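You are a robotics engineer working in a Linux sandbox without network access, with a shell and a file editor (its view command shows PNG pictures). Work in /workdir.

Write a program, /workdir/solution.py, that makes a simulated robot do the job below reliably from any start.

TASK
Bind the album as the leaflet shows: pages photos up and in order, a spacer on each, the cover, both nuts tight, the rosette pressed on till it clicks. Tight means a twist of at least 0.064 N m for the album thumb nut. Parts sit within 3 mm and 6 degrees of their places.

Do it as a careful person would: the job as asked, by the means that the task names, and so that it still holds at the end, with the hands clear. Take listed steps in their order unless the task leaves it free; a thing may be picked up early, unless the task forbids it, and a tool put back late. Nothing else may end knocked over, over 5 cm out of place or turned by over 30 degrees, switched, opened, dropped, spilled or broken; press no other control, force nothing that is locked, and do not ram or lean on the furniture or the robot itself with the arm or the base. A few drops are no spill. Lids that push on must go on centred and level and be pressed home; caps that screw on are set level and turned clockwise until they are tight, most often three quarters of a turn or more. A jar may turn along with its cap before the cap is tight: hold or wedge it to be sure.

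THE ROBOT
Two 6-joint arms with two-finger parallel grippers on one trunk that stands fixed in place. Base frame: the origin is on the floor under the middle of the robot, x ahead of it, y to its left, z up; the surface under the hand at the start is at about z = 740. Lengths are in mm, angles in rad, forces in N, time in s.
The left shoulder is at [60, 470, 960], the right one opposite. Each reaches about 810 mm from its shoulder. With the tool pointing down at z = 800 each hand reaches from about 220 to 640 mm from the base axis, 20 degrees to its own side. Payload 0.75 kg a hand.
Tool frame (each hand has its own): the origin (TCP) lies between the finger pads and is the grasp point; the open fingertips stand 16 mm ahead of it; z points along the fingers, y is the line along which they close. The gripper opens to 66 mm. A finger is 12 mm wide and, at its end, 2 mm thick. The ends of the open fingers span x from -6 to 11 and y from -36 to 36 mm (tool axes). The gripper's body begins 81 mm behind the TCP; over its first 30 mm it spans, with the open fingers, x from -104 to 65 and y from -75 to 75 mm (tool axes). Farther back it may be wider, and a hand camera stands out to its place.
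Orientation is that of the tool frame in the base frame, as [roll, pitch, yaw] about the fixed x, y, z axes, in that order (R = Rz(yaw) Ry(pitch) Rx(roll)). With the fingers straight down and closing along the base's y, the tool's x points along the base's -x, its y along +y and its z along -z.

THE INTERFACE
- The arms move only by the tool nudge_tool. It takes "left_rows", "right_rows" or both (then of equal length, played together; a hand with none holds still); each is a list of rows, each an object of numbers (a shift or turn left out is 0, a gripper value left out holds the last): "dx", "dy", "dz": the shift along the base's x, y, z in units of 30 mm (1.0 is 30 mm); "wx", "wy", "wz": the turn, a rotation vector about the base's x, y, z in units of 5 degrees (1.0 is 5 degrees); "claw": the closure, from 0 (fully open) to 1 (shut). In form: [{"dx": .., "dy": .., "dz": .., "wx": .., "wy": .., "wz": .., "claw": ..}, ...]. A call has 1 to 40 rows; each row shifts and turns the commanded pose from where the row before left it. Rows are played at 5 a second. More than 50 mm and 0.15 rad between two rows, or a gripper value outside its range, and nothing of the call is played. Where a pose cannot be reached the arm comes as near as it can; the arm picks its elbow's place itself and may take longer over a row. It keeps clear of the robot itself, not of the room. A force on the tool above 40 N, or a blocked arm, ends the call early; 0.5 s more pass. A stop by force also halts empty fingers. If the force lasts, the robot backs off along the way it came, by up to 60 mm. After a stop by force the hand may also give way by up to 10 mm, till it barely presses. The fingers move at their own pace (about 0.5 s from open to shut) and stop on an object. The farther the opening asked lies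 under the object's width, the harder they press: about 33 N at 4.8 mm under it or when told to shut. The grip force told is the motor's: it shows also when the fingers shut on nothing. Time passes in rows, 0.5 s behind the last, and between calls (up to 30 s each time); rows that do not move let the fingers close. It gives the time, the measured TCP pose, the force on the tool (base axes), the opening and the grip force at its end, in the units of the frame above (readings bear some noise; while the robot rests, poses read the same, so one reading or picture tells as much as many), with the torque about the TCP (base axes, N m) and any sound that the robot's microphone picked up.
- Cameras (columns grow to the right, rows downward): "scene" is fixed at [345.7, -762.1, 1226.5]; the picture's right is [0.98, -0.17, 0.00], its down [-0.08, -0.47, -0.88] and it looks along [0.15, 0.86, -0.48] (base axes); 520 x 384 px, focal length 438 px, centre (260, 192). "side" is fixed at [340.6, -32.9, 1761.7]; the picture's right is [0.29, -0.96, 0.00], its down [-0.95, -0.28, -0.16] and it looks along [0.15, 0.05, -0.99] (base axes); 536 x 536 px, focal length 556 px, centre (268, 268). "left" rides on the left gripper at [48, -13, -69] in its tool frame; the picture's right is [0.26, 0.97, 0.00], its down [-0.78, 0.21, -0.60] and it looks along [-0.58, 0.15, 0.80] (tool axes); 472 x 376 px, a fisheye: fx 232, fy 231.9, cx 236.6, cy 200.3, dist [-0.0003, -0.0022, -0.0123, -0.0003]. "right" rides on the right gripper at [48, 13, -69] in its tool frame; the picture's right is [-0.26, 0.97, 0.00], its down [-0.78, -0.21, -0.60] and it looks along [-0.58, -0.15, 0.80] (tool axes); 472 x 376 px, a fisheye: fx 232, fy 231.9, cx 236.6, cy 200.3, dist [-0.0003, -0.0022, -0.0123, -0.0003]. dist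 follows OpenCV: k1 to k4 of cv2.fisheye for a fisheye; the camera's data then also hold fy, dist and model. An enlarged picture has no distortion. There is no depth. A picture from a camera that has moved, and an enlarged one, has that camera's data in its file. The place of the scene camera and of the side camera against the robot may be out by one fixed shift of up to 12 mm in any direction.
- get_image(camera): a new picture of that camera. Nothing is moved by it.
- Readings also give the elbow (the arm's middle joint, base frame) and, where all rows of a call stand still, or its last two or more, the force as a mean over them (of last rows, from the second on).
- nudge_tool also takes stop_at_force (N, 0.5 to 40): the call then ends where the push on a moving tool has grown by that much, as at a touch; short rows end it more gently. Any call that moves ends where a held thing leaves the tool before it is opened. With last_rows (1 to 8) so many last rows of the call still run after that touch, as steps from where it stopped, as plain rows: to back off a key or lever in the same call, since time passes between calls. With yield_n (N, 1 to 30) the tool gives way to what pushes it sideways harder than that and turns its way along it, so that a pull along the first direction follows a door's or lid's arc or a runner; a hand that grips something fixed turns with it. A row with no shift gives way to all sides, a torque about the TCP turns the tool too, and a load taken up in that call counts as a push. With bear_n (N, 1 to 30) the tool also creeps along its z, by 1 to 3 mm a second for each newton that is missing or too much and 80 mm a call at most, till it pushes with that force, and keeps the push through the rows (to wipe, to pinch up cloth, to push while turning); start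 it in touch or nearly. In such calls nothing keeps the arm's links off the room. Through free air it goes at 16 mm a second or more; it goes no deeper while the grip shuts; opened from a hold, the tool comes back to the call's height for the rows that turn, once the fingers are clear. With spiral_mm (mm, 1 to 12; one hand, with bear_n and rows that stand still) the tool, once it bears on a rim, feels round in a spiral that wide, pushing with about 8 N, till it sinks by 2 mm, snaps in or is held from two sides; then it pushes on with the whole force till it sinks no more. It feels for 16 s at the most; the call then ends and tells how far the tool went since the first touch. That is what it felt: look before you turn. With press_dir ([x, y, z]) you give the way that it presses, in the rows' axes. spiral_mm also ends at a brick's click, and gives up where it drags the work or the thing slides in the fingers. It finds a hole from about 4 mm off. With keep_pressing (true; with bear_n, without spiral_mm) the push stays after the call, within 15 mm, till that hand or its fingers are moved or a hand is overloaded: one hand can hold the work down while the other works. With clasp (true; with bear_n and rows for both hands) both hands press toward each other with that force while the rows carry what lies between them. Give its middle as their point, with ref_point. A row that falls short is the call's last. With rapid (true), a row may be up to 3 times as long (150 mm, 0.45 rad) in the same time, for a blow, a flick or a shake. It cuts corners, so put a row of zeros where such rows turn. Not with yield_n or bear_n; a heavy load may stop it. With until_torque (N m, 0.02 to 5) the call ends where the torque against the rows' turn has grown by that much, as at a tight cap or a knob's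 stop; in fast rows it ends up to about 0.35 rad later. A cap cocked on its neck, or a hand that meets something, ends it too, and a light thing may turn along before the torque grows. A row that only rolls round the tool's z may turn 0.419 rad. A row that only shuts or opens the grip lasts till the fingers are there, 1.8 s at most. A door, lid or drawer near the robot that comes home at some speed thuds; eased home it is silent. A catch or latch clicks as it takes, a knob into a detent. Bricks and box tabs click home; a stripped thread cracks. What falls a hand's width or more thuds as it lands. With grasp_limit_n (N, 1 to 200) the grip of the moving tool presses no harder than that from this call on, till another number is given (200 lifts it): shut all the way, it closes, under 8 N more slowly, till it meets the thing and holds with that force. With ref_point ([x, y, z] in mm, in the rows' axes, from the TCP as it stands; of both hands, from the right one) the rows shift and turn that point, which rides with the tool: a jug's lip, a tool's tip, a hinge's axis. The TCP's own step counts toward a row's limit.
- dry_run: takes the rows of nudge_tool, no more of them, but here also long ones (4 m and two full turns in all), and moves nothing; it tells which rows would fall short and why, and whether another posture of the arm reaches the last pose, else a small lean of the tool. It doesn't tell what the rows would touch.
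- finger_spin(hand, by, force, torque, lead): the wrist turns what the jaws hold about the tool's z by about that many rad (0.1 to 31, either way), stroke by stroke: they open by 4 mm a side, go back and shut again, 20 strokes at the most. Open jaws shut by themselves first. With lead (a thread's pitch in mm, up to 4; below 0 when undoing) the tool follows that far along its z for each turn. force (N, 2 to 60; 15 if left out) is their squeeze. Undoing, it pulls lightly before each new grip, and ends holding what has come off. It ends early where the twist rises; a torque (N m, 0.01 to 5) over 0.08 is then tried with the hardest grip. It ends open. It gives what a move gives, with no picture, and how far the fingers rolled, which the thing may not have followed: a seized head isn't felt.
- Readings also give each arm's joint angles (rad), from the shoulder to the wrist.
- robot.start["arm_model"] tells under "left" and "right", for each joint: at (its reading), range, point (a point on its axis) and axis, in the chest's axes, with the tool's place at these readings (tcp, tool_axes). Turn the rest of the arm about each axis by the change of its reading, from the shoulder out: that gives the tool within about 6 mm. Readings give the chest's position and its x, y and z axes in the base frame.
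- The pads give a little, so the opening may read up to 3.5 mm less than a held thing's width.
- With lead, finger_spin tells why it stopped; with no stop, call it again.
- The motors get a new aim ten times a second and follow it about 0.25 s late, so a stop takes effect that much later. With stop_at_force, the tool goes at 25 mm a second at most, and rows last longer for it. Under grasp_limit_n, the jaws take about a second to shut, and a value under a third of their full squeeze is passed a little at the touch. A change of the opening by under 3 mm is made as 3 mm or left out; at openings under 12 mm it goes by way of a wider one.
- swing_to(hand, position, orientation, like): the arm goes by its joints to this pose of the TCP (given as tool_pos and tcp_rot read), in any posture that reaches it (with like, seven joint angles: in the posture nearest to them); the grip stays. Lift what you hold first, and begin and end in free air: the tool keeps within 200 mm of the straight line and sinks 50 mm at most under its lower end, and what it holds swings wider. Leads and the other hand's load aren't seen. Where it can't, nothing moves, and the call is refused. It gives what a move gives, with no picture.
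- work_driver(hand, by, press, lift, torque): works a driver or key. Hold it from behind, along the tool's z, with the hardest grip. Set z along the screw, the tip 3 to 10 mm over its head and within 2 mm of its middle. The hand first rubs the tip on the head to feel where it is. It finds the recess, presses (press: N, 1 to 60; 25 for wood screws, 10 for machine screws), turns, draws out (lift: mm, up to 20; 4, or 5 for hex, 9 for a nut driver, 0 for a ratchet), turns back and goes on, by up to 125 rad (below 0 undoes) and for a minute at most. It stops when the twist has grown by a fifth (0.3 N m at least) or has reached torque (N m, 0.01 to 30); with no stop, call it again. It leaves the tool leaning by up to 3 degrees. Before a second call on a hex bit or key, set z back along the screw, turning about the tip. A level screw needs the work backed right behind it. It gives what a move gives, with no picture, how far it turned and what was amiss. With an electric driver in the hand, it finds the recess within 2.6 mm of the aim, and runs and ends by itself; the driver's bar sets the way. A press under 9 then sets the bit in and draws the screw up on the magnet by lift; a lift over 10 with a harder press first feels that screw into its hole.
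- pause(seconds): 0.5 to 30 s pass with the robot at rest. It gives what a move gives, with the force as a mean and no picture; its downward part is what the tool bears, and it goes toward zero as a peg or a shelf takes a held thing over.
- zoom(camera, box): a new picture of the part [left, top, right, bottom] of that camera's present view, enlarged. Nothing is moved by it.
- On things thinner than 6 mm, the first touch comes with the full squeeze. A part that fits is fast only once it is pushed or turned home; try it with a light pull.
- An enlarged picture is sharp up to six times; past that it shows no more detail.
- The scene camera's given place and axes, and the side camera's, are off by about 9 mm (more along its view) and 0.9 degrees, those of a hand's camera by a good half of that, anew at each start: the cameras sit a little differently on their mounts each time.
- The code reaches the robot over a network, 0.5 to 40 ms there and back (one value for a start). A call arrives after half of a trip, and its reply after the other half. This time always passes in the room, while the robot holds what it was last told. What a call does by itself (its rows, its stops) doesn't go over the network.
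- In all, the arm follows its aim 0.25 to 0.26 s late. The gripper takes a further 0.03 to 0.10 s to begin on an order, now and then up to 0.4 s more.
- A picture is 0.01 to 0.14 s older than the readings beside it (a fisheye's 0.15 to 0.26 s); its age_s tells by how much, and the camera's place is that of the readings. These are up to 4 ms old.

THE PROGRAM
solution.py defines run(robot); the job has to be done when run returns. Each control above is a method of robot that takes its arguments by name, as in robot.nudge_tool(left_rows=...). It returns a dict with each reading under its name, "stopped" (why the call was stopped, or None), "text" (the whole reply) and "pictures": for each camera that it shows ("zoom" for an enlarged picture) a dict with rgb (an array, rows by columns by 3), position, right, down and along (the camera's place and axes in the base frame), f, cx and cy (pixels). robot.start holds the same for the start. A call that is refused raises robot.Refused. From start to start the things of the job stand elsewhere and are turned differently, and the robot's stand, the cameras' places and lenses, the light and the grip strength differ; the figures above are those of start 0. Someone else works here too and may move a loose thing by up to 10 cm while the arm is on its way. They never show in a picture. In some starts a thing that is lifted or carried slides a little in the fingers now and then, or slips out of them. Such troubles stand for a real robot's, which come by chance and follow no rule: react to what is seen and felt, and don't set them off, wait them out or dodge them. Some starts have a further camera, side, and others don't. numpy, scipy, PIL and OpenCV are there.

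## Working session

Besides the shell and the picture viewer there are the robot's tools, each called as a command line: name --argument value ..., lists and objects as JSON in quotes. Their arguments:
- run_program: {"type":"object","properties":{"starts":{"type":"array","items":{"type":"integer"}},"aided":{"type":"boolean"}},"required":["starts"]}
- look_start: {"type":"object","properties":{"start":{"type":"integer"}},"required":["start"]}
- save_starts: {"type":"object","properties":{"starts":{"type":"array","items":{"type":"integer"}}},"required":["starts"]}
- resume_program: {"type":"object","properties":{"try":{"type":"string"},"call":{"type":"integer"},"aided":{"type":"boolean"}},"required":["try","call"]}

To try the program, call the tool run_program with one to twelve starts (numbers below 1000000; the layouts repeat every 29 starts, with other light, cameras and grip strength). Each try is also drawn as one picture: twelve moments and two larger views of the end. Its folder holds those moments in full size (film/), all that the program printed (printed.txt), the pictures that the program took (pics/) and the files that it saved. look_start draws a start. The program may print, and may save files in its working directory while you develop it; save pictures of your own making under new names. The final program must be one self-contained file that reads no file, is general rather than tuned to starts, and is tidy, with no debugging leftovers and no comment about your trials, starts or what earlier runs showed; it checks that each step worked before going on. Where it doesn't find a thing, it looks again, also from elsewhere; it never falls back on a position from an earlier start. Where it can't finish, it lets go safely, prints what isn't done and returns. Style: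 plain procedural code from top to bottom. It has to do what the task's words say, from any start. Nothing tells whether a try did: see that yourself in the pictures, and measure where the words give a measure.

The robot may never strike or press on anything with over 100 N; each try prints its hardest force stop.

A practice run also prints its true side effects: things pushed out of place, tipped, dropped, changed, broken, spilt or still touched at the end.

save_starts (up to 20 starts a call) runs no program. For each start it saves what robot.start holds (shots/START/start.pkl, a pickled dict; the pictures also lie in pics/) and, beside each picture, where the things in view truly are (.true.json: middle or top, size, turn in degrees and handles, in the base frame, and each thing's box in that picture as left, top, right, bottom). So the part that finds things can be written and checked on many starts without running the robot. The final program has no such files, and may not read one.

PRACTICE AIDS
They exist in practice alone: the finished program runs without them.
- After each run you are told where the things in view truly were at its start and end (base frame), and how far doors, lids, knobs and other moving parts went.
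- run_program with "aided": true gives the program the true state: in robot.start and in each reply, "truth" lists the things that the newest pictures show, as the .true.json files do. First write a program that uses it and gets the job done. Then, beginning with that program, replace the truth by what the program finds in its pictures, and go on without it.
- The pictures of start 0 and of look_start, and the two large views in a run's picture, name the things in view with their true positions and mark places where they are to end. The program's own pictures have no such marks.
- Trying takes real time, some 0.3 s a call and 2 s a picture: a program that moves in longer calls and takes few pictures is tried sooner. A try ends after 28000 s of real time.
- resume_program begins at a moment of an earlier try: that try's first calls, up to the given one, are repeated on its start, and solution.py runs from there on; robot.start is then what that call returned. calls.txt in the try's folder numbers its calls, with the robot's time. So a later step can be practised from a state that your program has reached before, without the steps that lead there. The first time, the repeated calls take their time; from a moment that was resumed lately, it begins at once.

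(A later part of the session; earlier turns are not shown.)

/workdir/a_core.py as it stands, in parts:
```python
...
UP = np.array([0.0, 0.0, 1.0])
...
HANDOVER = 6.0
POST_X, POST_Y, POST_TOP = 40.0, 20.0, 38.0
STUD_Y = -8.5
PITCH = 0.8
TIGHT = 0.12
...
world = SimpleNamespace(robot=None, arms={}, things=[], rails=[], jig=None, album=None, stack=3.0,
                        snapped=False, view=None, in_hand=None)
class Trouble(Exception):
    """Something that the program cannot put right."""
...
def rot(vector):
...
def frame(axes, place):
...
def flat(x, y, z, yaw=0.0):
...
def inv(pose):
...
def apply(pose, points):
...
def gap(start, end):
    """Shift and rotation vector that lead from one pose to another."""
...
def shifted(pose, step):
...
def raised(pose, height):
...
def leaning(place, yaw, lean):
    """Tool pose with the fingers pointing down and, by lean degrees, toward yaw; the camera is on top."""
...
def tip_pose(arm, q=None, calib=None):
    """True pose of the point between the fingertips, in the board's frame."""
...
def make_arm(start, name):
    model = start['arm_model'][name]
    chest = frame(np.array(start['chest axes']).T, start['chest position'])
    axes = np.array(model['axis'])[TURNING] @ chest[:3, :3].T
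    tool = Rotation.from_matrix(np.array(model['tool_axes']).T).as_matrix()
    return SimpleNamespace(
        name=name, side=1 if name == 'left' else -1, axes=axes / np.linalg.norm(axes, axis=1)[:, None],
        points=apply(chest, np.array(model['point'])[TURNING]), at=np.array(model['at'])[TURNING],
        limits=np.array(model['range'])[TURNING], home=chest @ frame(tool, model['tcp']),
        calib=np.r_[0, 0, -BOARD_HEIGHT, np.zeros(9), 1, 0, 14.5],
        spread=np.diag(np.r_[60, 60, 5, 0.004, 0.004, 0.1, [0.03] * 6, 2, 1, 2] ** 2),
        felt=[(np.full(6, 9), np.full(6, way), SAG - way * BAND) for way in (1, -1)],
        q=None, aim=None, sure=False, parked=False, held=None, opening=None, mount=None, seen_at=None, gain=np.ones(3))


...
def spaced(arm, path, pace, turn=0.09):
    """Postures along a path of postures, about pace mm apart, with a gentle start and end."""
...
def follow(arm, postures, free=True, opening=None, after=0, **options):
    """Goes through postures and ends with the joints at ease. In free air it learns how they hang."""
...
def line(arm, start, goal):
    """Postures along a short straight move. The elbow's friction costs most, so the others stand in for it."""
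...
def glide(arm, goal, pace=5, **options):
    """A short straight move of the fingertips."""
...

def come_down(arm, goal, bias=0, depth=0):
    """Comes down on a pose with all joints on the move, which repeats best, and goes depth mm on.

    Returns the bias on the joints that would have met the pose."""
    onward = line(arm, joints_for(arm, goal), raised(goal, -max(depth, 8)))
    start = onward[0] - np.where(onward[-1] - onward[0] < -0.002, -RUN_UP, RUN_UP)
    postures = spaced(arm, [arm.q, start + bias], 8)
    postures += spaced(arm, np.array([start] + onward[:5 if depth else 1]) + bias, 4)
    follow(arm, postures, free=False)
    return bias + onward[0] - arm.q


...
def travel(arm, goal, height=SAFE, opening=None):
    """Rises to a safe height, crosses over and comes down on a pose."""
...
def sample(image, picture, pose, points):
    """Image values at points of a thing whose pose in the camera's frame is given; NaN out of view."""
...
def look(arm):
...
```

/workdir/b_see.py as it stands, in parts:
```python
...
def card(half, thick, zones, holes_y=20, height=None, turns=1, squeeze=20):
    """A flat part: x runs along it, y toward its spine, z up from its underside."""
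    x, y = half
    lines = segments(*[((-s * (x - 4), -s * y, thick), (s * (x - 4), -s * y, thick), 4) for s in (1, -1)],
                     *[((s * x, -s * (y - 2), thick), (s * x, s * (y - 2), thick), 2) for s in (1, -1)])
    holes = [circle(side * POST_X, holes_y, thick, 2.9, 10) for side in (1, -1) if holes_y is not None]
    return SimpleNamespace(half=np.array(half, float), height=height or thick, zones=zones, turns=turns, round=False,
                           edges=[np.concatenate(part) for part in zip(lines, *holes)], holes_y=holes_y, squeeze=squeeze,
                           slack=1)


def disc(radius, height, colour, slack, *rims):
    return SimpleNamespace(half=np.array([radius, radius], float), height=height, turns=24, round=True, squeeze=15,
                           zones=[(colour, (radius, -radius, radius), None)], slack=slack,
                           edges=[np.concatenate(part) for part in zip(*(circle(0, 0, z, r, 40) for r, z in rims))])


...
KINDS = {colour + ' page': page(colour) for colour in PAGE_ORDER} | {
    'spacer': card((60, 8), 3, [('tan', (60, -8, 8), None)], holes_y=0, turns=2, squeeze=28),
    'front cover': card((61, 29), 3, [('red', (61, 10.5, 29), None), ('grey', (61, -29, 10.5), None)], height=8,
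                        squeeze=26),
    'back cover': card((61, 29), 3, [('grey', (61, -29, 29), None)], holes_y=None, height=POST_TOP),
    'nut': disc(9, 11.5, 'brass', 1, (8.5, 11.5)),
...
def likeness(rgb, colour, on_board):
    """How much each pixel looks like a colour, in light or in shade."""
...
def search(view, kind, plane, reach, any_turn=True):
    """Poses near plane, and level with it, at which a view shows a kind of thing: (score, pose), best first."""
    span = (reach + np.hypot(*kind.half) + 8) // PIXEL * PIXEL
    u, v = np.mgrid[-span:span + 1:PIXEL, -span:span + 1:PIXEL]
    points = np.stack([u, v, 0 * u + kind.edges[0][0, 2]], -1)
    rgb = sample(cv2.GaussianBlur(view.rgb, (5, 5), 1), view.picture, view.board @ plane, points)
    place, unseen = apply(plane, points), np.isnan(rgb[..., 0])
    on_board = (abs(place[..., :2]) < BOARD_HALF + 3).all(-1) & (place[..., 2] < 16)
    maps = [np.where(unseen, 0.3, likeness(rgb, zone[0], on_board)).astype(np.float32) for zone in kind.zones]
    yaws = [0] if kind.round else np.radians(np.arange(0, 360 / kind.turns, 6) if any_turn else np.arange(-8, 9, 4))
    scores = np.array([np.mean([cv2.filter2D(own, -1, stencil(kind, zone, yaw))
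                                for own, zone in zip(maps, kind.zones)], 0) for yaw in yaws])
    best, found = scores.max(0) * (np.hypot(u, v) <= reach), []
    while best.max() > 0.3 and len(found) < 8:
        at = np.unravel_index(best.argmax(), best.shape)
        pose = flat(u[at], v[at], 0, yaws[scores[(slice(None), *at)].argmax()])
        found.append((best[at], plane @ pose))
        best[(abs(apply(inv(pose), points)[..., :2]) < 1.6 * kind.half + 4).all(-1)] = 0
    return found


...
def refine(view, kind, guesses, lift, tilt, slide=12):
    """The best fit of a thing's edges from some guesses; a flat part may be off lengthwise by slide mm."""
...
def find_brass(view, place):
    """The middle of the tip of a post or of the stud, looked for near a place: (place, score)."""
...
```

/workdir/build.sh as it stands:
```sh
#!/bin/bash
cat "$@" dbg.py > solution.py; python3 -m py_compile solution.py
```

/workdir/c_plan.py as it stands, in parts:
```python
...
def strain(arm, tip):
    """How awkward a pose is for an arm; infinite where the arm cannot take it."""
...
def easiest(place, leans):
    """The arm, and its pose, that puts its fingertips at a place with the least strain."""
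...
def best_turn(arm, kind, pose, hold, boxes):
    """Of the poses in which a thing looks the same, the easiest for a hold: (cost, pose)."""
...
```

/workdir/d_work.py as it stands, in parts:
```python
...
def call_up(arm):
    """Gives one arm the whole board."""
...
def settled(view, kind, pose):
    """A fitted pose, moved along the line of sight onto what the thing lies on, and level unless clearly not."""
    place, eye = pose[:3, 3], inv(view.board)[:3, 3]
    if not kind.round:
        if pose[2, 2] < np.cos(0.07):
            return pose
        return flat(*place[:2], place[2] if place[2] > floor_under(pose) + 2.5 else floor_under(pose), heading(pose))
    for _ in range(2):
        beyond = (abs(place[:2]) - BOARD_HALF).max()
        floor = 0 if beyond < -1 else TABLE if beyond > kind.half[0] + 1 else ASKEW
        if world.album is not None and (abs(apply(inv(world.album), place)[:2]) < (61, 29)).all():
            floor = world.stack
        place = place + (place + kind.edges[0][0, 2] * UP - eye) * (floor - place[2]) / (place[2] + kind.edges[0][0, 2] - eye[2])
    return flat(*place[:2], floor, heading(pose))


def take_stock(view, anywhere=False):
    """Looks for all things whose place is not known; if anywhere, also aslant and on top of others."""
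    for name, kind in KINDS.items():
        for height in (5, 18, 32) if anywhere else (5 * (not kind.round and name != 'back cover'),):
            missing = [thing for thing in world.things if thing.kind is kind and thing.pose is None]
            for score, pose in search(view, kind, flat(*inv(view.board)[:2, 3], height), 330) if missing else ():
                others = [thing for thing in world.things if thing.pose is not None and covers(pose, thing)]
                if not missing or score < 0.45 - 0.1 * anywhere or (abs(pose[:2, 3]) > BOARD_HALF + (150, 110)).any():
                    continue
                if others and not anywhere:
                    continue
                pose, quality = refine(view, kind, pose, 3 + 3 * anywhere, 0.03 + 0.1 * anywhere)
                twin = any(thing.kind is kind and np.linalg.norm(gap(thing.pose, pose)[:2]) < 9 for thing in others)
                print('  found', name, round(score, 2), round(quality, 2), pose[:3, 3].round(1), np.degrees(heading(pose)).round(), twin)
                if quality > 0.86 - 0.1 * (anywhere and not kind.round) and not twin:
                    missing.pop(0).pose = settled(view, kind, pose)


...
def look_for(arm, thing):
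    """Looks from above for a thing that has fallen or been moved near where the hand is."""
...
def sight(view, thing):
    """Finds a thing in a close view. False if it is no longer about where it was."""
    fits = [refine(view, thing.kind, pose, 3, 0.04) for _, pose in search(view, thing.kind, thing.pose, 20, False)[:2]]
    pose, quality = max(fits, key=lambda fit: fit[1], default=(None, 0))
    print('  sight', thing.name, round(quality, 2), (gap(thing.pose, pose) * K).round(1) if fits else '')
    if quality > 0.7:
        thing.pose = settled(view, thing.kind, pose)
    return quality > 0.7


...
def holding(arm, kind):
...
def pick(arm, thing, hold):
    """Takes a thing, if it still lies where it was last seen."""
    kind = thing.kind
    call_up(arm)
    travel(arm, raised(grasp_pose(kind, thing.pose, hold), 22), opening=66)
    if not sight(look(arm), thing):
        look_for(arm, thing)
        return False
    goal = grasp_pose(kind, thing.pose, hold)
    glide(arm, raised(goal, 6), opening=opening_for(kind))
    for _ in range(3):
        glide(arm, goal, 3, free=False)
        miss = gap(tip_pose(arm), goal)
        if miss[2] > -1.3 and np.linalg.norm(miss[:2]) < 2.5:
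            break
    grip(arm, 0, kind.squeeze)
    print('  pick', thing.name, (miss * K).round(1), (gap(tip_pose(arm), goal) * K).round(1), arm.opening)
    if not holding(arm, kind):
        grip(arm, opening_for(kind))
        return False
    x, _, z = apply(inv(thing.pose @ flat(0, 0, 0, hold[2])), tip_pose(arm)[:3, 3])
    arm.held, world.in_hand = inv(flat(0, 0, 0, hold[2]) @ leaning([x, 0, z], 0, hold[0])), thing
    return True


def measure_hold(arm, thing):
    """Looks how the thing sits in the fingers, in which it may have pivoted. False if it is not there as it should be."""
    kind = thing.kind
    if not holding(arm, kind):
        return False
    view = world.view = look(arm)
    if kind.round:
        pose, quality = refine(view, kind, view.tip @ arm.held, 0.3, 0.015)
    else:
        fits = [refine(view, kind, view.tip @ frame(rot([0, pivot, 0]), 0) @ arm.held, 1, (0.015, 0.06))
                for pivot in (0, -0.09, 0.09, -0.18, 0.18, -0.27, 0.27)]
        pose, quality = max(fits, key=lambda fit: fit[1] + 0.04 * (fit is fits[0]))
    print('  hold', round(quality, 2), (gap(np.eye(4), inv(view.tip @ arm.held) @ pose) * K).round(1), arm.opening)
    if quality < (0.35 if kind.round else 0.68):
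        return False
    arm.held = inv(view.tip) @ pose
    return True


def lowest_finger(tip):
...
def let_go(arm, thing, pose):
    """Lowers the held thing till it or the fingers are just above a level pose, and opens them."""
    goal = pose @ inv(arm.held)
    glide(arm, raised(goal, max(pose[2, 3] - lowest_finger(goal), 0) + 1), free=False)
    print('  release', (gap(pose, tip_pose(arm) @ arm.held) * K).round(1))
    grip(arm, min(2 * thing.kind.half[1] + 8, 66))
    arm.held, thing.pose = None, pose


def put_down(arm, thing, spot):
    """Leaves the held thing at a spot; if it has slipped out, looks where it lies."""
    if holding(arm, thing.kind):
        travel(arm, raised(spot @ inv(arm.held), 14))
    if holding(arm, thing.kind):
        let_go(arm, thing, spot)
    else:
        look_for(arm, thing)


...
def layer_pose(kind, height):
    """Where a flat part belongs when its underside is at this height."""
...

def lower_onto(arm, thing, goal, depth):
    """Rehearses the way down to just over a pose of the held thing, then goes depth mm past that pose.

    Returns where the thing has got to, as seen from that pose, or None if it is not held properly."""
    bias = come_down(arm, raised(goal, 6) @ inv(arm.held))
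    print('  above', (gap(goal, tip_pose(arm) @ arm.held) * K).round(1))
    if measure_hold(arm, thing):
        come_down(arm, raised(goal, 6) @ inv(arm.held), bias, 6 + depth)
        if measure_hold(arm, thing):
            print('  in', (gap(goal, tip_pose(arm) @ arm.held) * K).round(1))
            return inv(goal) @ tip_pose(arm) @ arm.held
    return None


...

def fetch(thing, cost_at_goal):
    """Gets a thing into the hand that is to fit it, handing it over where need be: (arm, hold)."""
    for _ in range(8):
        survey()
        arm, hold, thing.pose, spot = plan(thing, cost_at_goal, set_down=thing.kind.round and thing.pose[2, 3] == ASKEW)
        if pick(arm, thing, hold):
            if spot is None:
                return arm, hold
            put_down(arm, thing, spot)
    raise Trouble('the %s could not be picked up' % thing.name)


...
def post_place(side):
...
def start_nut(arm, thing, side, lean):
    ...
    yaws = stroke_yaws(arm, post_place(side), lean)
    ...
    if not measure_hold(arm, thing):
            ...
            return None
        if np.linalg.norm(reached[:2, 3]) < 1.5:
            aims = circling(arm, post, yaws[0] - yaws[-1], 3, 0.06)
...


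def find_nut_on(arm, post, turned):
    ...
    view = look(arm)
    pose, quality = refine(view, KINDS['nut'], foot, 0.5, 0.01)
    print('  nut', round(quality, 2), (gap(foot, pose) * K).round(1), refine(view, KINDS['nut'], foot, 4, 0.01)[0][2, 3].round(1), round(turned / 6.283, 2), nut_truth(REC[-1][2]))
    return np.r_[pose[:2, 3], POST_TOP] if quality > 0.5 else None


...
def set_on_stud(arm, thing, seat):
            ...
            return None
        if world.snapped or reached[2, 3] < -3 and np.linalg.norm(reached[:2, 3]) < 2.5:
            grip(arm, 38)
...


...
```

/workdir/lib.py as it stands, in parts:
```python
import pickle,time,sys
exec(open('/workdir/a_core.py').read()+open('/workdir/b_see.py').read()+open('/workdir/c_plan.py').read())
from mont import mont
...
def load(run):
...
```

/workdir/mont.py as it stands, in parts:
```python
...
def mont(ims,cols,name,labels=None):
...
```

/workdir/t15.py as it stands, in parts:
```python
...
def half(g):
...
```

```bash
cd /workdir; python3 - <<'E'
s=open('a_core.py').read()
s=s.replace('''POST_X, POST_Y, POST_TOP = 40.0, 20.0, 38.0
''','''POST_X, POST_Y, POST_TOP = 40.0, 20.0, 38.0
LEDGE = 30.0
''')
s=s.replace('''def come_down(arm, goal, bias=0, depth=0):''','''def wriggling(arm, path):
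    """Postures that creep along a path while the tool sways by a millimetre, so that holes find their posts."""
    postures = np.array(spaced(arm, path, 0.35))
    phase = 2 * np.pi * np.arange(len(postures))[::-1]
    return list(postures + np.outer(np.sin(phase / 9), [0.0022, 0, 0, 0, 0, 0])
                + np.outer(np.sin(phase / 6), [0, 0, 0, 0, 0.007, 0]))


def wriggle(arm, goal):
    follow(arm, wriggling(arm, line(arm, arm.q, goal)), free=False)


def come_down(arm, goal, bias=0, depth=0, sway=False):''')
s=s.replace('''    postures += spaced(arm, np.array([start] + onward[:5 if depth else 1]) + bias, 4)
''','''    if sway:
        postures += spaced(arm, np.array([start] + onward[:2]) + bias, 4) + wriggling(arm, np.array(onward[1:]) + bias)
    else:
        postures += spaced(arm, np.array([start] + onward[:5 if depth else 1]) + bias, 4)
''')
s=s.replace("parked=False, held=None,","parked=False, held=None, taken=None,")
open('a_core.py','w').write(s)

s=open('d_work.py').read()
s=s.replace("refine(view, kind, pose, 3 + 3 * anywhere, 0.03 + 0.1 * anywhere)","refine(view, kind, [pose], 3 + 3 * anywhere, 0.03 + 0.1 * anywhere)")
s=s.replace('''    fits = [refine(view, thing.kind, pose, 3, 0.04) for _, pose in search(view, thing.kind, thing.pose, 20, False)[:2]]
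    pose, quality = max(fits, key=lambda fit: fit[1], default=(None, 0))
    print('  sight', thing.name, round(quality, 2), (gap(thing.pose, pose) * K).round(1) if fits else '')
''','''    guesses = [pose for _, pose in search(view, thing.kind, thing.pose, 20, False)[:2]]
    pose, quality = refine(view, thing.kind, guesses, 3, 0.04) if guesses else (None, 0)
    print('  sight', thing.name, round(quality, 2), (gap(thing.pose, pose) * K).round(1) if guesses else '')
''')
s=s.replace('''    arm.held, world.in_hand = inv(flat(0, 0, 0, hold[2]) @ leaning([x, 0, z], 0, hold[0])), thing
''','''    arm.held = arm.taken = inv(flat(0, 0, 0, hold[2]) @ leaning([x, 0, z], 0, hold[0]))
    world.in_hand = thing
''')
s=s.replace('''        pose, quality = refine(view, kind, view.tip @ arm.held, 0.3, 0.015)
    else:
        fits = [refine(view, kind, view.tip @ frame(rot([0, pivot, 0]), 0) @ arm.held, 1, (0.015, 0.06))
                for pivot in (0, -0.09, 0.09, -0.18, 0.18, -0.27, 0.27)]
        pose, quality = max(fits, key=lambda fit: fit[1] + 0.04 * (fit is fits[0]))
''','''        pose, quality = refine(view, kind, [view.tip @ arm.held], 0.3, 0.015)
    else:
        guesses = [view.tip @ frame(rot([0, pivot, 0]), 0) @ arm.held for pivot in np.linspace(-0.24, 0.24, 7)]
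        pose, quality = refine(view, kind, guesses, 1, (0.015, 0.03))
''')
s=s.replace('''    goal = pose @ inv(arm.held)
    glide(arm, raised(goal, max(pose[2, 3] - lowest_finger(goal), 0) + 1), free=False)
''','''    goal = pose @ inv(arm.held)
    goal = raised(goal, max(pose[2, 3] - lowest_finger(goal), 0) + 1)
    if goal[2, 3] < tip_pose(arm)[2, 3] - 1:
        glide(arm, goal, free=False)
''')
s=s.replace('''    if holding(arm, thing.kind):
        travel(arm, raised(spot @ inv(arm.held), 14))
''','''    arm.held = arm.taken
    if holding(arm, thing.kind):
        travel(arm, raised(spot @ inv(arm.held), 14))
''')
a=s.index('def lower_onto');b=s.index('def fetch(')
s=s[:a]+'''def lower_onto(arm, thing, goal, depth, sway=False):
    """Rehearses the way down to just over a pose of the held thing, then goes depth mm past that pose.

    Returns where the thing has got to, or None if it is not held properly."""
    bias = come_down(arm, raised(goal, 6) @ inv(arm.held))
    print('  above', (gap(goal, tip_pose(arm) @ arm.held) * K).round(1))
    if measure_hold(arm, thing):
        come_down(arm, raised(goal, 6) @ inv(arm.held), bias, 6 + depth, sway)
        if measure_hold(arm, thing):
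            print('  in', sway, (gap(goal, tip_pose(arm) @ arm.held) * K).round(1))
            return tip_pose(arm) @ arm.held
    return None


def at_posts(kind, pose):
    """Of a flat part's two holes: the greater height, and the greater distance from the nearest post."""
    holes = apply(inv(world.album) @ pose, [[side * POST_X, kind.holes_y, 0] for side in (1, -1)])
    return holes[:, 2].max(), np.hypot(abs(holes[:, 0]) - POST_X, holes[:, 1] - POST_Y).max()


def thread(arm, thing, turn):
    """Brings the held part's holes over the posts and lowers it onto their tips. True once it is on both."""
    kind = thing.kind
    travel(arm, layer_pose(kind, POST_TOP + 16) @ turn @ inv(arm.held))
    for dx, dy in ((0, 0), (0, 0), (0, 0), (0, 1), (0, -1), (1, 0), (-1, 0)):
        goal = flat(dx, dy, 0) @ layer_pose(kind, POST_TOP) @ turn
        if not measure_hold(arm, thing) or strain(arm, goal @ inv(arm.held)) > 20:
            return False
        reached = lower_onto(arm, thing, goal, 5, np.random.rand() < 0.5)
        if reached is None:
            return False
        height, miss = at_posts(kind, reached)
        if height < POST_TOP - 1.8 and miss < 3:
            return True
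        glide(arm, raised(tip_pose(arm), 16))
    return False


def work_down(arm, thing, turn):
    """Works a threaded part past the ledges under the posts' threads, and leaves it on the stack."""
    kind = thing.kind
    for _ in range(3):
        wriggle(arm, layer_pose(kind, max(LEDGE - 4.5, world.stack - 1)) @ turn @ inv(arm.held))
        if not measure_hold(arm, thing):
            break
        print('  down', np.round(at_posts(kind, tip_pose(arm) @ arm.held), 1), (gap(layer_pose(kind, 0) @ turn, tip_pose(arm) @ arm.held) * K).round(1))
        if at_posts(kind, tip_pose(arm) @ arm.held)[0] < LEDGE - 0.9:
            return let_go(arm, thing, layer_pose(kind, max(world.stack, 7)) @ turn)
        glide(arm, layer_pose(kind, LEDGE + 2.5) @ turn @ inv(arm.held), 3, free=False)
    let_go(arm, thing, layer_pose(kind, LEDGE + 2.5) @ turn)


def follow_album(view):
    """Takes the album's place from the tips of its posts, where both show."""
    (far, first), (near, second) = (find_brass(view, post_place(side)) for side in (1, -1))
    print('  posts', round(first, 2), round(second, 2), apply(inv(world.album), [far, near])[:, :2].round(1).tolist())
    shifts = np.array([far - post_place(1), near - post_place(-1)])
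    if min(first, second) > 0.65 and abs(shifts).max() < 2.2 and np.linalg.norm(shifts[0] - shifts[1]) < 1.8:
        seen = flat(*(far + near)[:2] / 2, 0, np.arctan2(*(far - near)[1::-1])) @ flat(0, -POST_Y, 0)
        world.album = shifted(world.album, 0.5 * gap(world.album, seen))


def inspect_layer(arm, kind):
    """Looks aslant at the uppermost flat part. Returns its pose, or None if it is not on the posts."""
    call_up(arm)
    travel(arm, world.album @ leaning([-20, 20 + 45 * arm.side, 62], 0, 38), 50, opening=0)
    view = look(arm)
    follow_album(view)
    guesses = [layer_pose(kind, height) for height in (world.stack, LEDGE, POST_TOP)]
    for height in (LEDGE, POST_TOP):
        slope = (height - world.stack) / (POST_X + kind.half[0])
        guesses += [layer_pose(kind, height - slope * POST_X) @ frame(rot([0, side * slope, 0]), 0) for side in (1, -1)]
    pose, quality = refine(view, kind, guesses, 1, (0.01, 0.015), slide=1)
    print('  seated', round(quality, 2), np.round(at_posts(kind, pose), 1), (gap(guesses[0], pose) * K).round(1))
    return pose if quality > 0.6 and at_posts(kind, pose)[1] < 3 else None


def rub(place):
    """Wriggles shut fingertips down on a place."""
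    arm, pose = easiest(place, (25, 31, 36))
    pose = raised(pose, pose[2, 3] - lowest_finger(pose))
    above = raised(pose, POST_TOP + 14 - place[2])
    call_up(arm)
    travel(arm, above, opening=0)
    glide(arm, raised(pose, 3))
    wriggle(arm, raised(pose, -5))
    print('  rub', (gap(pose, tip_pose(arm)) * K).round(1))
    glide(arm, above, 10)


def settle_layer(arm, kind):
    """Checks that a flat part lies flat on the stack, and rubs it down where it has caught."""
    for _ in range(5):
        pose = inspect_layer(arm, kind)
        if pose is None:
            return False
        if at_posts(kind, pose)[0] < world.stack + 2.8:
            return True
        rub(apply(pose, [5, kind.holes_y, kind.edges[0][0, 2]]))
    return False


def stack_up(thing):
    """Threads one flat part onto the posts."""
    kind, seat = thing.kind, layer_pose(thing.kind, world.stack + 4)
    for _ in range(6):
        arm, hold = fetch(thing, lambda arm, hold: best_turn(arm, kind, seat, hold, None)[0])
        turn = inv(seat) @ best_turn(arm, kind, seat, hold, None)[1]
        if not thread(arm, thing, turn):
            put_down(arm, thing, thing.pose)
            continue
        work_down(arm, thing, turn)
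        if settle_layer(arm, kind):
            thing.bound, thing.pose = True, layer_pose(kind, world.stack)
            world.stack += kind.edges[0][0, 2]
            return
        look_for(arm, thing)
    raise Trouble('the %s could not be threaded' % thing.name)


'''+s[b:]
s=s.replace("if np.linalg.norm(reached[:2, 3]) < 1.5:","if np.linalg.norm(reached[:2, 3] - post[:2]) < 1.5:")
s=s.replace("refine(view, KINDS['nut'], foot, 0.5, 0.01)","refine(view, KINDS['nut'], [foot], 0.5, 0.01)").replace("refine(view, KINDS['nut'], foot, 4, 0.01)","refine(view, KINDS['nut'], [foot], 4, 0.01)")
s=s.replace("if world.snapped or reached[2, 3] < -3 and np.linalg.norm(reached[:2, 3]) < 2.5:","if world.snapped or reached[2, 3] < seat[2, 3] + 3 and np.linalg.norm(gap(seat, reached)[:2]) < 2.5:")
open('d_work.py','w').write(s)
E
cat > t40.py <<'E'
from lib import *
exec(open('d_work.py').read())
for run in sys.argv[1:]:
    X=pickle.load(open(f'runs/{run}/rec.pkl','rb'))
    S=pickle.load(open(f'runs/{run}/states.pkl','rb'))
    album=pickle.loads(S[min(S)])['album']
    for v in X['views']:
        v.rgb=v.rgb.astype(np.float32)
        for name,p0,a,(p,q) in v.fits:
            if KINDS[name].round: continue
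            if a in ((3,0.03),(3,0.04)) and (v.n<50 or a==(3,0.04)):
                p2,q2=refine(v,KINDS[name],[p0],*a)
                if min(q,q2)<0.92 or name=='back cover': print(run,v.n,name,a[1],round(q,2),round(q2,2),p2[:3,3].round(1),(gap(p,p2)*K).round(1))
E
python3 t40.py 021_start5 032_start6 032_start27 | head -70
```

```text
021_start5 23 back cover 0.03 0.93 0.94 [-55.4   4.4   2.7] [-0.1  0.2  0.1  3.8  0.9  2.7]
021_start5 30 front cover 0.03 0.65 0.68 [  53.3 -154.7    5.5] [  0.2   0.6  -0.4 -14.6  -4.   -1.6]
021_start5 35 back cover 0.04 0.82 1.0 [-55.    0.   -0.3] [-0.1 -0.2  0.3 10.2 -3.9  0.4]
032_start6 25 back cover 0.03 0.94 1.0 [-54.6  -0.2  -0. ] [ -0.5  -0.3  -0.6  -1.3  20.  -12.5]
032_start6 33 front cover 0.03 0.81 0.82 [  68.6 -154.6    6.1] [ 0.2  0.1 -0.4 -2.3  1.1 -3.7]
032_start6 36 front cover 0.03 0.52 0.57 [  51.3 -153.4    4.7] [ -2.1  -0.3   0.1   0.5 -26.8 -18.4]
032_start6 44 back cover 0.04 0.89 0.99 [-55.1   0.2  -0.3] [  0.6   0.2   0.3 -20.   28.6 -10.8]
032_start6 119 spacer 0.04 0.69 0.77 [-46.3  20.6   5. ] [ 1.9 -0.1 -1.4 -1.  25.  -2.1]
032_start6 126 spacer 0.04 0.36 0.36 [-48.2  21.5   8.1] [ 0.7 -0.1  0.1 -4.7 17.5 -4.9]
032_start6 133 spacer 0.04 0.73 0.78 [-40.4  20.6   4.5] [  5.4  -0.    1.2 -19.6   5.8  -0.2]
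032_start6 142 spacer 0.04 0.31 0.31 [-43.7  21.7   2.3] [ 0.8 -0.3  1.1 -3.2 32.4 -8.4]
032_start6 149 spacer 0.04 0.6 0.62 [-32.9  21.1  10.5] [-0.  -0.  -0.1 -0.3 -1.  -0. ]
032_start6 156 spacer 0.04 0.34 0.34 [-48.2  21.6   7.8] [ 0.6 -0.  -0.1 -0.7 10.8  0.1]
032_start6 163 spacer 0.04 0.35 0.34 [-46.5  21.6   6.5] [  0.7  -0.8   1.2 -11.8  36.2   2.4]
032_start6 170 spacer 0.04 0.64 0.69 [-41.6  20.9   7.4] [-9.1 -0.2 -2.8 -7.9 10.9 -1.4]
032_start27 25 back cover 0.03 0.8 0.99 [-54.3   0.5   0.7] [  0.7  -2.8  -1.5  40.1 -12.3  13. ]
032_start27 33 back cover 0.03 0.86 1.0 [-54.3   0.7  -1.2] [ 0.1  1.8 -2.4 -2.7 10.8 12. ]
032_start27 44 back cover 0.04 0.81 0.96 [-55.    0.1  -0.3] [-0.  -0.2  0.1 11.6  0.8 -0.8]
```

```bash
cd /workdir; cat > t41.py <<'E'
from lib import *
exec(open('d_work.py').read())
world.album=flat(-55,0,0)
for run in sys.argv[1:]:
    X=pickle.load(open(f'runs/{run}/rec.pkl','rb'))
    for v in X['views']:
        v.rgb=v.rgb.astype(np.float32)
        for name,p0,a,(p,q) in v.fits:
            if a==(0.3,0.003) or (run.startswith('021') and a not in ((3,0.03),(3,0.04)) and abs(v.tip[2,3]-62)<9 and abs(v.tip[1,3]-20)>35):
                kind=KINDS[name];world.stack=p0[2,3]
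                guesses = [layer_pose(kind, height) for height in (world.stack, LEDGE, POST_TOP)]
                for height in (LEDGE, POST_TOP):
                    slope = (height - world.stack) / (POST_X + kind.half[0])
                    guesses += [layer_pose(kind, height - slope * POST_X) @ frame(rot([0, side * slope, 0]), 0) for side in (1, -1)]
                pose, quality = refine(v, kind, guesses, 1, (0.01, 0.015), slide=1)
                T=[t for t in X['rec'][v.n-1][2].get('truth',[]) if abs(t['centre'][0]-X['start']['truth'][-2]['centre'][0])<400 and t['centre'][2]>760 and name.split()[0] in t['name']]
                print(run,v.n,name,world.stack.round(1),round(quality,2),np.round(at_posts(kind,pose),1),(gap(guesses[0],pose)*K).round(1),[t['foot_top_z'] for t in T])
E
python3 t41.py 021_start5 032_start6 032_start27 032_start8 032_start16 | head -70
```

```text
032_start6 62 red page 3.0 0.96 [4.  1.9] [-0.8  1.3  1.  -5.5 -3.2  9.6] []
032_start6 94 spacer 5.0 0.94 [29.5  2. ] [ 1.5 -1.4 24.5 -2.7 -1.5 -0.4] [[776.0, 779.0]]
032_start6 101 spacer 5.0 0.96 [5.6 0.9] [ 0.8  0.3  0.3 -2.5  7.2 -3. ] []
032_start6 108 spacer 5.0 0.99 [5.4 1. ] [ 0.8  0.4 -0.  -3.3  9.8 -5.1] []
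032_start27 62 red page 3.0 0.92 [4.6 1.8] [ 0.1  1.8  1.2 -0.9 -9.4  0.5] []
032_start27 100 spacer 5.0 0.99 [30.1  1.8] [ 1.5 -0.9 24.9 -3.1  5.6 -1.1] [[776.0, 779.0]]
032_start27 107 spacer 5.0 0.93 [5.4 1.1] [ 1.   0.5  0.4 -3.8  0.1  1.2] []
032_start8 62 red page 3.0 0.95 [4.5 0.8] [  0.2   0.6   1.3  -7.9 -11.   -3.2] []
032_start8 81 spacer 5.0 0.99 [6.1 0.9] [-0.9 -0.1  0.8 -1.8  6.6 -5.9] []
032_start8 88 spacer 5.0 0.99 [5.8 0.7] [-0.5 -0.3  0.5 -1.9  7.1 -3.8] []
032_start8 106 cream page 8.0 0.99 [36.5  6.8] [  2.1   1.6  16.4  16.6 304.6 -67.7] [[752.0, 794.0]]
032_start8 144 spacer 10.0 0.94 [37.1  5.7] [  2.9  -2.7  15.9   4.6 283.3  19.8] [[756.0, 794.0]]
032_start8 151 spacer 10.0 0.94 [37.2  6.2] [  2.8  -3.1  16.    5.6 285.2  30.7] [[756.0, 794.0]]
032_start8 158 spacer 10.0 0.92 [37.3  4.8] [  2.2  -2.   16.1   4.9 282.5  24.6] [[756.0, 794.0]]
032_start16 64 red page 3.0 0.83 [3.4 3. ] [ 1.3  2.7  0.5 -5.8 -0.6 -1.2] [[754.0, 788.0]]
032_start16 71 red page 3.0 0.95 [4.3 1.8] [ 0.3  1.6  1.  -2.6 -8.5  5.2] []
032_start16 220 spacer 5.0 0.96 [5.4 1.5] [-0.8  1.   0.  -4.2  9.2 -6.6] []
032_start16 227 spacer 5.0 0.96 [5.2 0.6] [ 0.6  0.   0.  -3.7  2.9 -3.6] []
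```

```bash
cd /workdir; python3 - <<'E'
s=open('d_work.py').read()
old=s[s.index("    guesses = [layer_pose(kind, height) for height in (world.stack, LEDGE, POST_TOP)]"):s.index("    pose, quality = refine(view, kind, guesses, 1, (0.01, 0.015), slide=1)")]
new='''    guesses = [layer_pose(kind, world.stack)]
    for high in (LEDGE, POST_TOP):
        guesses += [layer_pose(kind, high - drop / 2) @ frame(rot([0, side * drop / 2 / POST_X, 0]), 0)
                    for drop in np.arange(0, 0.85 * (high - world.stack), 4) for side in (1, -1)]
'''
open('d_work.py','w').write(s.replace(old,new))
t=open('t41.py').read()
a=t.index("                guesses = [");b=t.index("                pose, quality")
open('t41.py','w').write(t[:a]+''.join('            '+l+'\n' for l in new.splitlines())+t[b:])
E
time python3 t41.py 032_start6 032_start27 032_start8 032_start16 | head -70; ./build.sh a_core.py b_see.py c_plan.py d_work.py; python3 -m pyflakes solution.py 2>/dev/null | head
```

```text
032_start6 62 red page 3.0 0.96 [4.  1.9] [-0.8  1.3  1.  -5.5 -3.2  9.6] []
032_start6 94 spacer 5.0 0.98 [29.8  2. ] [  1.   -1.5  23.5  -2.1 -32.8   5.7] [[776.0, 779.0]]
032_start6 101 spacer 5.0 0.96 [5.6 0.9] [ 0.8  0.3  0.3 -2.5  7.2 -3. ] []
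032_start6 108 spacer 5.0 0.99 [5.4 1. ] [ 0.8  0.4 -0.  -3.3  9.8 -5.1] []
032_start27 62 red page 3.0 0.92 [4.6 1.8] [ 0.1  1.8  1.2 -0.9 -9.4  0.5] []
032_start27 100 spacer 5.0 1.0 [29.8  2.6] [  1.   -1.7  23.3  -3.5 -37.1  16.9] [[776.0, 779.0]]
032_start27 107 spacer 5.0 0.93 [5.4 1.1] [ 1.   0.5  0.4 -3.8  0.1  1.2] []
032_start8 62 red page 3.0 0.95 [4.5 0.8] [  0.2   0.6   1.3  -7.9 -11.   -3.2] []
032_start8 81 spacer 5.0 0.99 [6.1 0.9] [-0.9 -0.1  0.8 -1.8  6.6 -5.9] []
032_start8 88 spacer 5.0 0.99 [5.8 0.7] [-0.5 -0.3  0.5 -1.9  7.1 -3.8] []
032_start8 106 cream page 8.0 0.99 [36.5  6.8] [  2.1   1.6  16.4  16.6 304.6 -67.7] [[752.0, 794.0]]
032_start8 144 spacer 10.0 0.94 [37.6  4.7] [  1.6  -2.2  17.4   6.9 258.6  37. ] [[756.0, 794.0]]
032_start8 151 spacer 10.0 0.94 [38.9  5.1] [ -0.5  -1.9  21.    2.2 198.8  80.5] [[756.0, 794.0]]
032_start8 158 spacer 10.0 0.94 [37.6  3.8] [  1.   -1.5  17.4   6.5 258.1  37.9] [[756.0, 794.0]]
032_start16 64 red page 3.0 0.83 [3.4 3. ] [ 1.3  2.7  0.5 -5.8 -0.6 -1.2] [[754.0, 788.0]]
032_start16 71 red page 3.0 0.95 [4.3 1.8] [ 0.3  1.6  1.  -2.6 -8.5  5.2] []
032_start16 220 spacer 5.0 0.96 [5.4 1.5] [-0.8  1.   0.  -4.2  9.2 -6.6] []
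032_start16 227 spacer 5.0 0.96 [5.2 0.6] [ 0.6  0.   0.  -3.7  2.9 -3.6] []
real	0m14.635s
user	0m14.044s
sys	0m0.611s
```

```bash
cd /workdir; python3 t34.py 032_start16 56 71; cat > t42.py <<'E'
from lib import *
run=sys.argv[1]
X,V=load(run)
ims=[cv2.resize(V[int(n)].picture['rgb'],None,fx=1.5,fy=1.5,interpolation=cv2.INTER_CUBIC) for n in sys.argv[2:]]
mont(ims,min(3,len(ims)),'v/a.png',sys.argv[2:])
E
python3 t42.py 032_start16 64 71
```

```text
56 nudge 22 121.0 [513.8   5.3 788.5] [-5.5  7.7  0.8] 55.1 red al [554   0 782] -90 0 [779 785] | album  [555   0 765] -90 0 [746 784]
58 nudge 11 124.2 [516.3   6.2 768.6] [-3.9  6.9  0.9] 44.0 red al [556   1 775] -92 32 [755 794] | album  [555   0 766] -90 2 [746 786]
59 nudge 2 125.4 [516.3   6.5 768.8] [-3.9  4.2  0.3] 63.7 red al [556   2 771] -91 29 [754 788] | album  [555   1 765] -90 0 [746 784]
60 nudge 13 128.5 [515.2   7.2 831.8] [ 3.6 -3.8 -0.8] 63.7 red al [556   2 771] -91 29 [754 788] | album  [555   1 765] -90 0 [746 784]
61 swing 0 129.3 [514.2   8.9 826.7] [ 1.2 -1.4  1.9] 63.7 red al [556   2 771] -91 29 [754 788] | album  [555   1 765] -90 0 [746 784]
62 nudge 11 132.1 [528.7  76.  816.4] [-2.3  3.3 -1. ] 63.7 red al [556   2 771] -91 29 [754 788] | album  [555   1 765] -90 0 [746 784]
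63 swing 0 132.8 [528.7  75.9 816.5] [-2.1  2.5 -1.6] 63.7 red al [556   2 771] -91 29 [754 788] | album  [555   1 765] -90 0 [746 784]
65 nudge 15 136.8 [561.5  30.1 807.8] [-0.7  1.  -0.9] 0.0 red al [556   2 771] -91 29 [754 788] | album  [555   1 765] -90 0 [746 784]
66 swing 0 137.6 [562.   29.  808.3] [ 4.1 -5.  -0.5] 0.0 red al [556   2 771] -91 29 [754 788] | album  [555   1 765] -90 0 [746 784]
67 nudge 30 144.1 [562.9  29.2 759.9] [-2.2  3.2  1.7] 0.0 album  [555   1 765] -90 0 [746 783]
68 nudge 12 147.1 [561.4  30.4 803.6] [-5.1  4.6 -2.1] 0.0 album  [555   1 765] -90 0 [746 784]
69 nudge 13 150.2 [529.7  75.3 817.1] [ 2.  -3.  -1.5] 65.6 album  [555   1 765] -90 0 [746 784]
70 swing 0 151.0 [529.6  75.3 817.1] [ 2.1 -2.3 -0.8] 65.6 album  [555   1 765] -90 0 [746 784]
```

View /workdir/v/a.png

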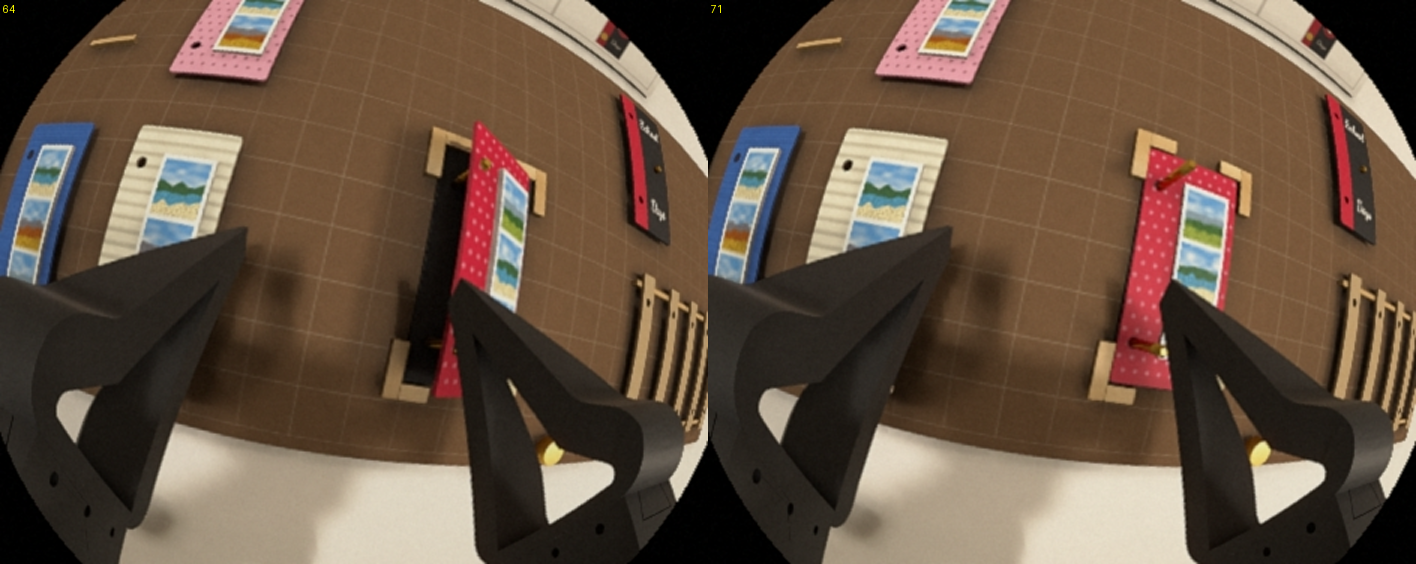

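```bash
cd /workdir; python3 - <<'E'
s=open('d_work.py').read()
a=s.index('def inspect_layer');b=s.index('def stack_up')
s=s[:a]+'''def lies_flat(view, kind):
    """Whether a view shows a flat part on the stack, rather than caught on a post's ledge or tip."""
    guesses = [layer_pose(kind, world.stack)]
    for high in (LEDGE, POST_TOP):
        guesses += [layer_pose(kind, high - drop / 2) @ frame(rot([0, side * drop / 2 / POST_X, 0]), 0)
                    for drop in np.arange(0, 0.85 * (high - world.stack), 6) for side in (1, -1)]
    pose, quality = refine(view, kind, guesses, 1, (0.01, 0.02), slide=1)
    height, miss = at_posts(kind, pose)
    spine = np.moveaxis(np.mgrid[-56:57:2, -6:7:2, 0:1][..., 0], 0, -1) + [0, kind.holes_y, kind.thick]
    colour = np.mean(likeness(sample(view.rgb, view.picture, view.board @ pose, spine), kind.zones[0][0], np.False_) > 0.3)
    print('  seated', round(quality, 2), round(colour, 2), round(height - world.stack, 1), round(miss, 1), (gap(guesses[0], pose) * K).round(1))
    return quality > 0.6 and colour > 0.4 and height < world.stack + 2.8 and miss < 3


def rub_down(kind):
    """Wriggles shut fingertips down between the posts, to free a part that has caught."""
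    top = world.stack + kind.thick
    arm, pose = easiest(apply(world.album, [5, POST_Y, top]), (25, 31, 36))
    pose = raised(pose, top - lowest_finger(pose))
    call_up(arm)
    travel(arm, raised(pose, POST_TOP + 14 - top), opening=0)
    glide(arm, raised(pose, POST_TOP - world.stack))
    wriggle(arm, raised(pose, -2), 0.6)
    print('  rub', (gap(pose, tip_pose(arm)) * K).round(1))
    glide(arm, raised(pose, POST_TOP + 14 - top), 10)


def settle_layer(arm, kind):
    """Checks, seen aslant, that a flat part lies flat on the stack, and rubs it down if it does not."""
    for attempt in range(4):
        if attempt:
            rub_down(kind)
        call_up(arm)
        travel(arm, world.album @ leaning([-20, 20 + 45 * arm.side, 62], 0, 38), 50, opening=0)
        view = look(arm)
        follow_album(view)
        if lies_flat(view, kind):
            return True
    return False


'''+s[b:]
s=s.replace("world.stack += kind.edges[0][0, 2]","world.stack += kind.thick")
s=s.replace("place + (place + kind.edges[0][0, 2] * UP - eye) * (floor - place[2]) / (place[2] + kind.edges[0][0, 2] - eye[2])","place + (place + kind.thick * UP - eye) * (floor - place[2]) / (place[2] + kind.thick - eye[2])")
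open('d_work.py','w').write(s)
s=open('b_see.py').read()
s=s.replace("                           slack=1)","                           slack=1, thick=thick)")
s=s.replace("slack=slack,","slack=slack, thick=rims[0][1],")
s=s.replace("0 * u + kind.edges[0][0, 2]","0 * u + kind.thick")
open('b_see.py','w').write(s)
s=open('a_core.py').read()
s=s.replace("def wriggling(arm, path):","def wriggling(arm, path, pace=0.35):").replace("spaced(arm, path, 0.35))","spaced(arm, path, pace))")
s=s.replace('''def wriggle(arm, goal):
    follow(arm, wriggling(arm, line(arm, arm.q, goal)), free=False)''','''def wriggle(arm, goal, pace=0.35):
    follow(arm, wriggling(arm, line(arm, arm.q, goal), pace), free=False)''')
open('a_core.py','w').write(s)
E
cat > t41.py <<'E'
from lib import *
exec(open('d_work.py').read())
world.album=flat(-55,0,0)
for run in sys.argv[1:]:
    X=pickle.load(open(f'runs/{run}/rec.pkl','rb'))
    for v in X['views']:
        v.rgb=v.rgb.astype(np.float32)
        for name,p0,a,(p,q) in v.fits[:1]:
            if a==(0.3,0.003) or (run.startswith('021') and a not in ((3,0.03),(3,0.04)) and not 30<p0[2,3] and abs(p0[0,3]+55)<3 and abs(p0[1,3]-10)<13 and name!='back cover'):
                kind=KINDS[name];world.stack=p0[2,3]
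                T=[t for t in X['rec'][v.n-1][2].get('truth',[]) if t['centre'][2]>760 and name.split()[0] in t['name']]
                print(run,v.n,name,world.stack.round(1),[t['foot_top_z'] for t in T],end='');r=lies_flat(v,kind)
                if not r: print('    NOT')
E
python3 t41.py 021_start5 021_start1 032_start6 032_start27 032_start8 032_start16 | head -70; ./build.sh a_core.py b_see.py c_plan.py d_work.py
```

```text
021_start5 49 red page 3.0 []  seated 0.95 0.78 0.3 0.9 [ 0.3  0.7  0.4 -7.2  2.7  5.8]
021_start5 61 spacer 27.3 []  seated 0.97 0.92 -0.1 1.1 [-0.7 -0.7 -0.2 -0.1 -1.3 -1.7]
021_start5 65 spacer 5.0 []  seated 0.99 0.88 -0.2 1.2 [-1.  -0.6 -0.2  0.8  0.5 -1.4]
021_start5 88 cream page 8.0 []  seated 1.0 0.87 0.1 1.0 [ 0.6 -0.6  0.  -0.4  3.   5.3]
021_start5 108 spacer 10.0 []  seated 0.9 0.9 0.8 0.9 [ 0.8  0.3  0.4  0.6  9.1 -1.3]
021_start5 133 green page 13.0 []  seated 0.94 0.89 0.4 0.9 [  0.1  -0.1   0.1   3.3   4.8 -17. ]
021_start5 153 spacer 15.0 []  seated 0.92 0.9 0.4 1.3 [-0.8 -0.6  0.1  0.5  5.7  9.8]
021_start5 168 pink page 29.3 []  seated 0.99 0.91 0.2 0.8 [-0.7  0.4  0.1  7.5 -0.2 -3. ]
021_start5 172 pink page 18.0 []  seated 0.97 0.92 0.1 0.8 [-0.4 -0.6  0.2 -4.2 -0.7  0.1]
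021_start5 187 spacer 20.0 []  seated 0.98 0.92 0.8 1.4 [ -1.   -1.    0.2   0.1 -14.8   0.4]
021_start5 204 blue page 23.0 []  seated 0.98 0.93 0.9 1.1 [-0.4 -0.8  0.4 -0.3 11.9  5.7]
021_start5 221 spacer 25.0 []  seated 0.94 0.92 -0.8 1.4 [-0.7 -1.1 -0.8  0.6 -0.2  1.2]
021_start5 236 front cover 28.0 []  seated 0.99 0.94 0.6 0.6 [-0.6 -0.1 -0.2  6.2 17.5 -2.1]
021_start1 49 red page 3.0 []  seated 0.95 0.83 25.7 2.0 [  1.2  -0.3  17.9   5.6 194.1   0.8]
    NOT
021_start1 54 red page 3.0 []  seated 0.9 0.8 0.8 0.6 [ -0.1   0.1   0.7  -6.6   7.2 -11.9]
021_start1 85 spacer 5.0 []  seated 0.86 0.94 24.7 1.7 [ 1.4 -0.7 24.6 -0.1 -2.6  8.8]
    NOT
021_start1 90 spacer 5.0 []  seated 0.95 0.88 1.0 0.8 [ -0.4  -0.3   0.7  -0.4   8.1 -10.1]
021_start1 108 cream page 8.0 []  seated 0.98 0.89 21.8 1.6 [  0.5  -0.8  14.3  31.6 175.    4.7]
    NOT
021_start1 113 cream page 8.0 []  seated 1.0 0.88 0.3 0.6 [-0.3 -0.2  0.2  1.  -1.5 -9.7]
021_start1 153 spacer 10.0 []  seated 0.94 0.9 0.6 0.7 [ 0.1  0.2  0.1 -0.4 11.6 11.7]
021_start1 172 green page 13.0 []  seated 0.97 0.88 0.1 0.9 [-0.7 -0.4 -0.1  1.8 -2.7 -3.3]
021_start1 198 spacer 15.0 []  seated 0.95 0.91 0.2 0.4 [-0.1 -0.1 -0.1 -0.2  8.6  7. ]
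021_start1 203 spacer 15.0 []  seated 0.94 0.91 0.1 0.5 [-0.2 -0.1  0.  -0.5  2.5  8.8]
021_start1 208 spacer 15.0 []  seated 0.93 0.91 0.0 0.8 [-0.3  0.5 -0.   0.3  0.2  6.4]
032_start6 62 red page 3.0 []  seated 0.96 0.79 1.0 1.9 [-0.8  1.3  1.  -5.5 -3.9  9.7]
032_start6 94 spacer 5.0 [[776.0, 779.0]]  seated 0.94 0.64 24.5 2.0 [ 1.5 -1.4 24.5 -2.7 -1.9 -0.1]
    NOT
032_start6 101 spacer 5.0 []  seated 0.96 0.91 0.7 1.0 [ 0.9  0.3  0.3 -2.5  9.2 -3.8]
032_start6 108 spacer 5.0 []  seated 1.0 0.89 0.6 1.1 [ 0.9  0.4  0.1 -3.2 12.6 -6.2]
032_start27 62 red page 3.0 []  seated 0.93 0.79 1.6 1.8 [  0.    1.7   1.1  -1.3 -12.7   0.6]
032_start27 100 spacer 5.0 [[776.0, 779.0]]  seated 0.99 0.89 24.9 3.3 [  0.6  -2.1  22.6  -4.1 -57.7  28.9]
    NOT
032_start27 107 spacer 5.0 []  seated 0.93 0.92 0.4 1.1 [ 1.   0.5  0.4 -3.8  0.3  1.2]
032_start8 62 red page 3.0 []  seated 0.96 0.77 1.6 0.7 [  0.2   0.6   1.2  -8.2 -13.9  -2.5]
032_start8 81 spacer 5.0 []  seated 0.99 0.84 1.3 0.9 [-0.8 -0.1  0.9 -1.7  9.9 -7.2]
032_start8 88 spacer 5.0 []  seated 0.99 0.83 1.0 0.7 [-0.5 -0.2  0.6 -1.8  9.7 -4.9]
032_start8 106 cream page 8.0 [[752.0, 794.0]]  seated 1.0 0.55 22.5 4.6 [  2.7  -1.1  12.3   1.9 258.4 -29.4]
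    NOT
032_start8 144 spacer 10.0 [[756.0, 794.0]]  seated 0.92 0.54 20.2 8.0 [  1.1  -4.2  14.    7.8 156.   91. ]
    NOT
032_start8 151 spacer 10.0 [[756.0, 794.0]]  seated 0.9 0.53 20.5 8.1 [ -1.7  -3.2  17.2   2.7  82.  120.1]
    NOT
032_start8 158 spacer 10.0 [[756.0, 794.0]]  seated 0.87 0.52 28.2 3.3 [ -0.   -1.1  18.7   7.4 240.4  49. ]
    NOT
032_start16 64 red page 3.0 [[754.0, 788.0]]  seated 0.83 0.0 0.4 3.0 [ 1.3  2.7  0.4 -5.8 -1.1 -1. ]
    NOT
032_start16 71 red page 3.0 []  seated 0.94 0.84 1.4 1.8 [  0.3   1.6   1.   -2.4 -10.1   5.5]
032_start16 220 spacer 5.0 []  seated 0.95 0.85 0.6 1.5 [-0.7  1.   0.1 -4.  12.1 -7.8]
032_start16 227 spacer 5.0 []  seated 0.96 0.82 0.2 0.7 [ 0.6  0.   0.1 -3.7  4.2 -4.2]
```

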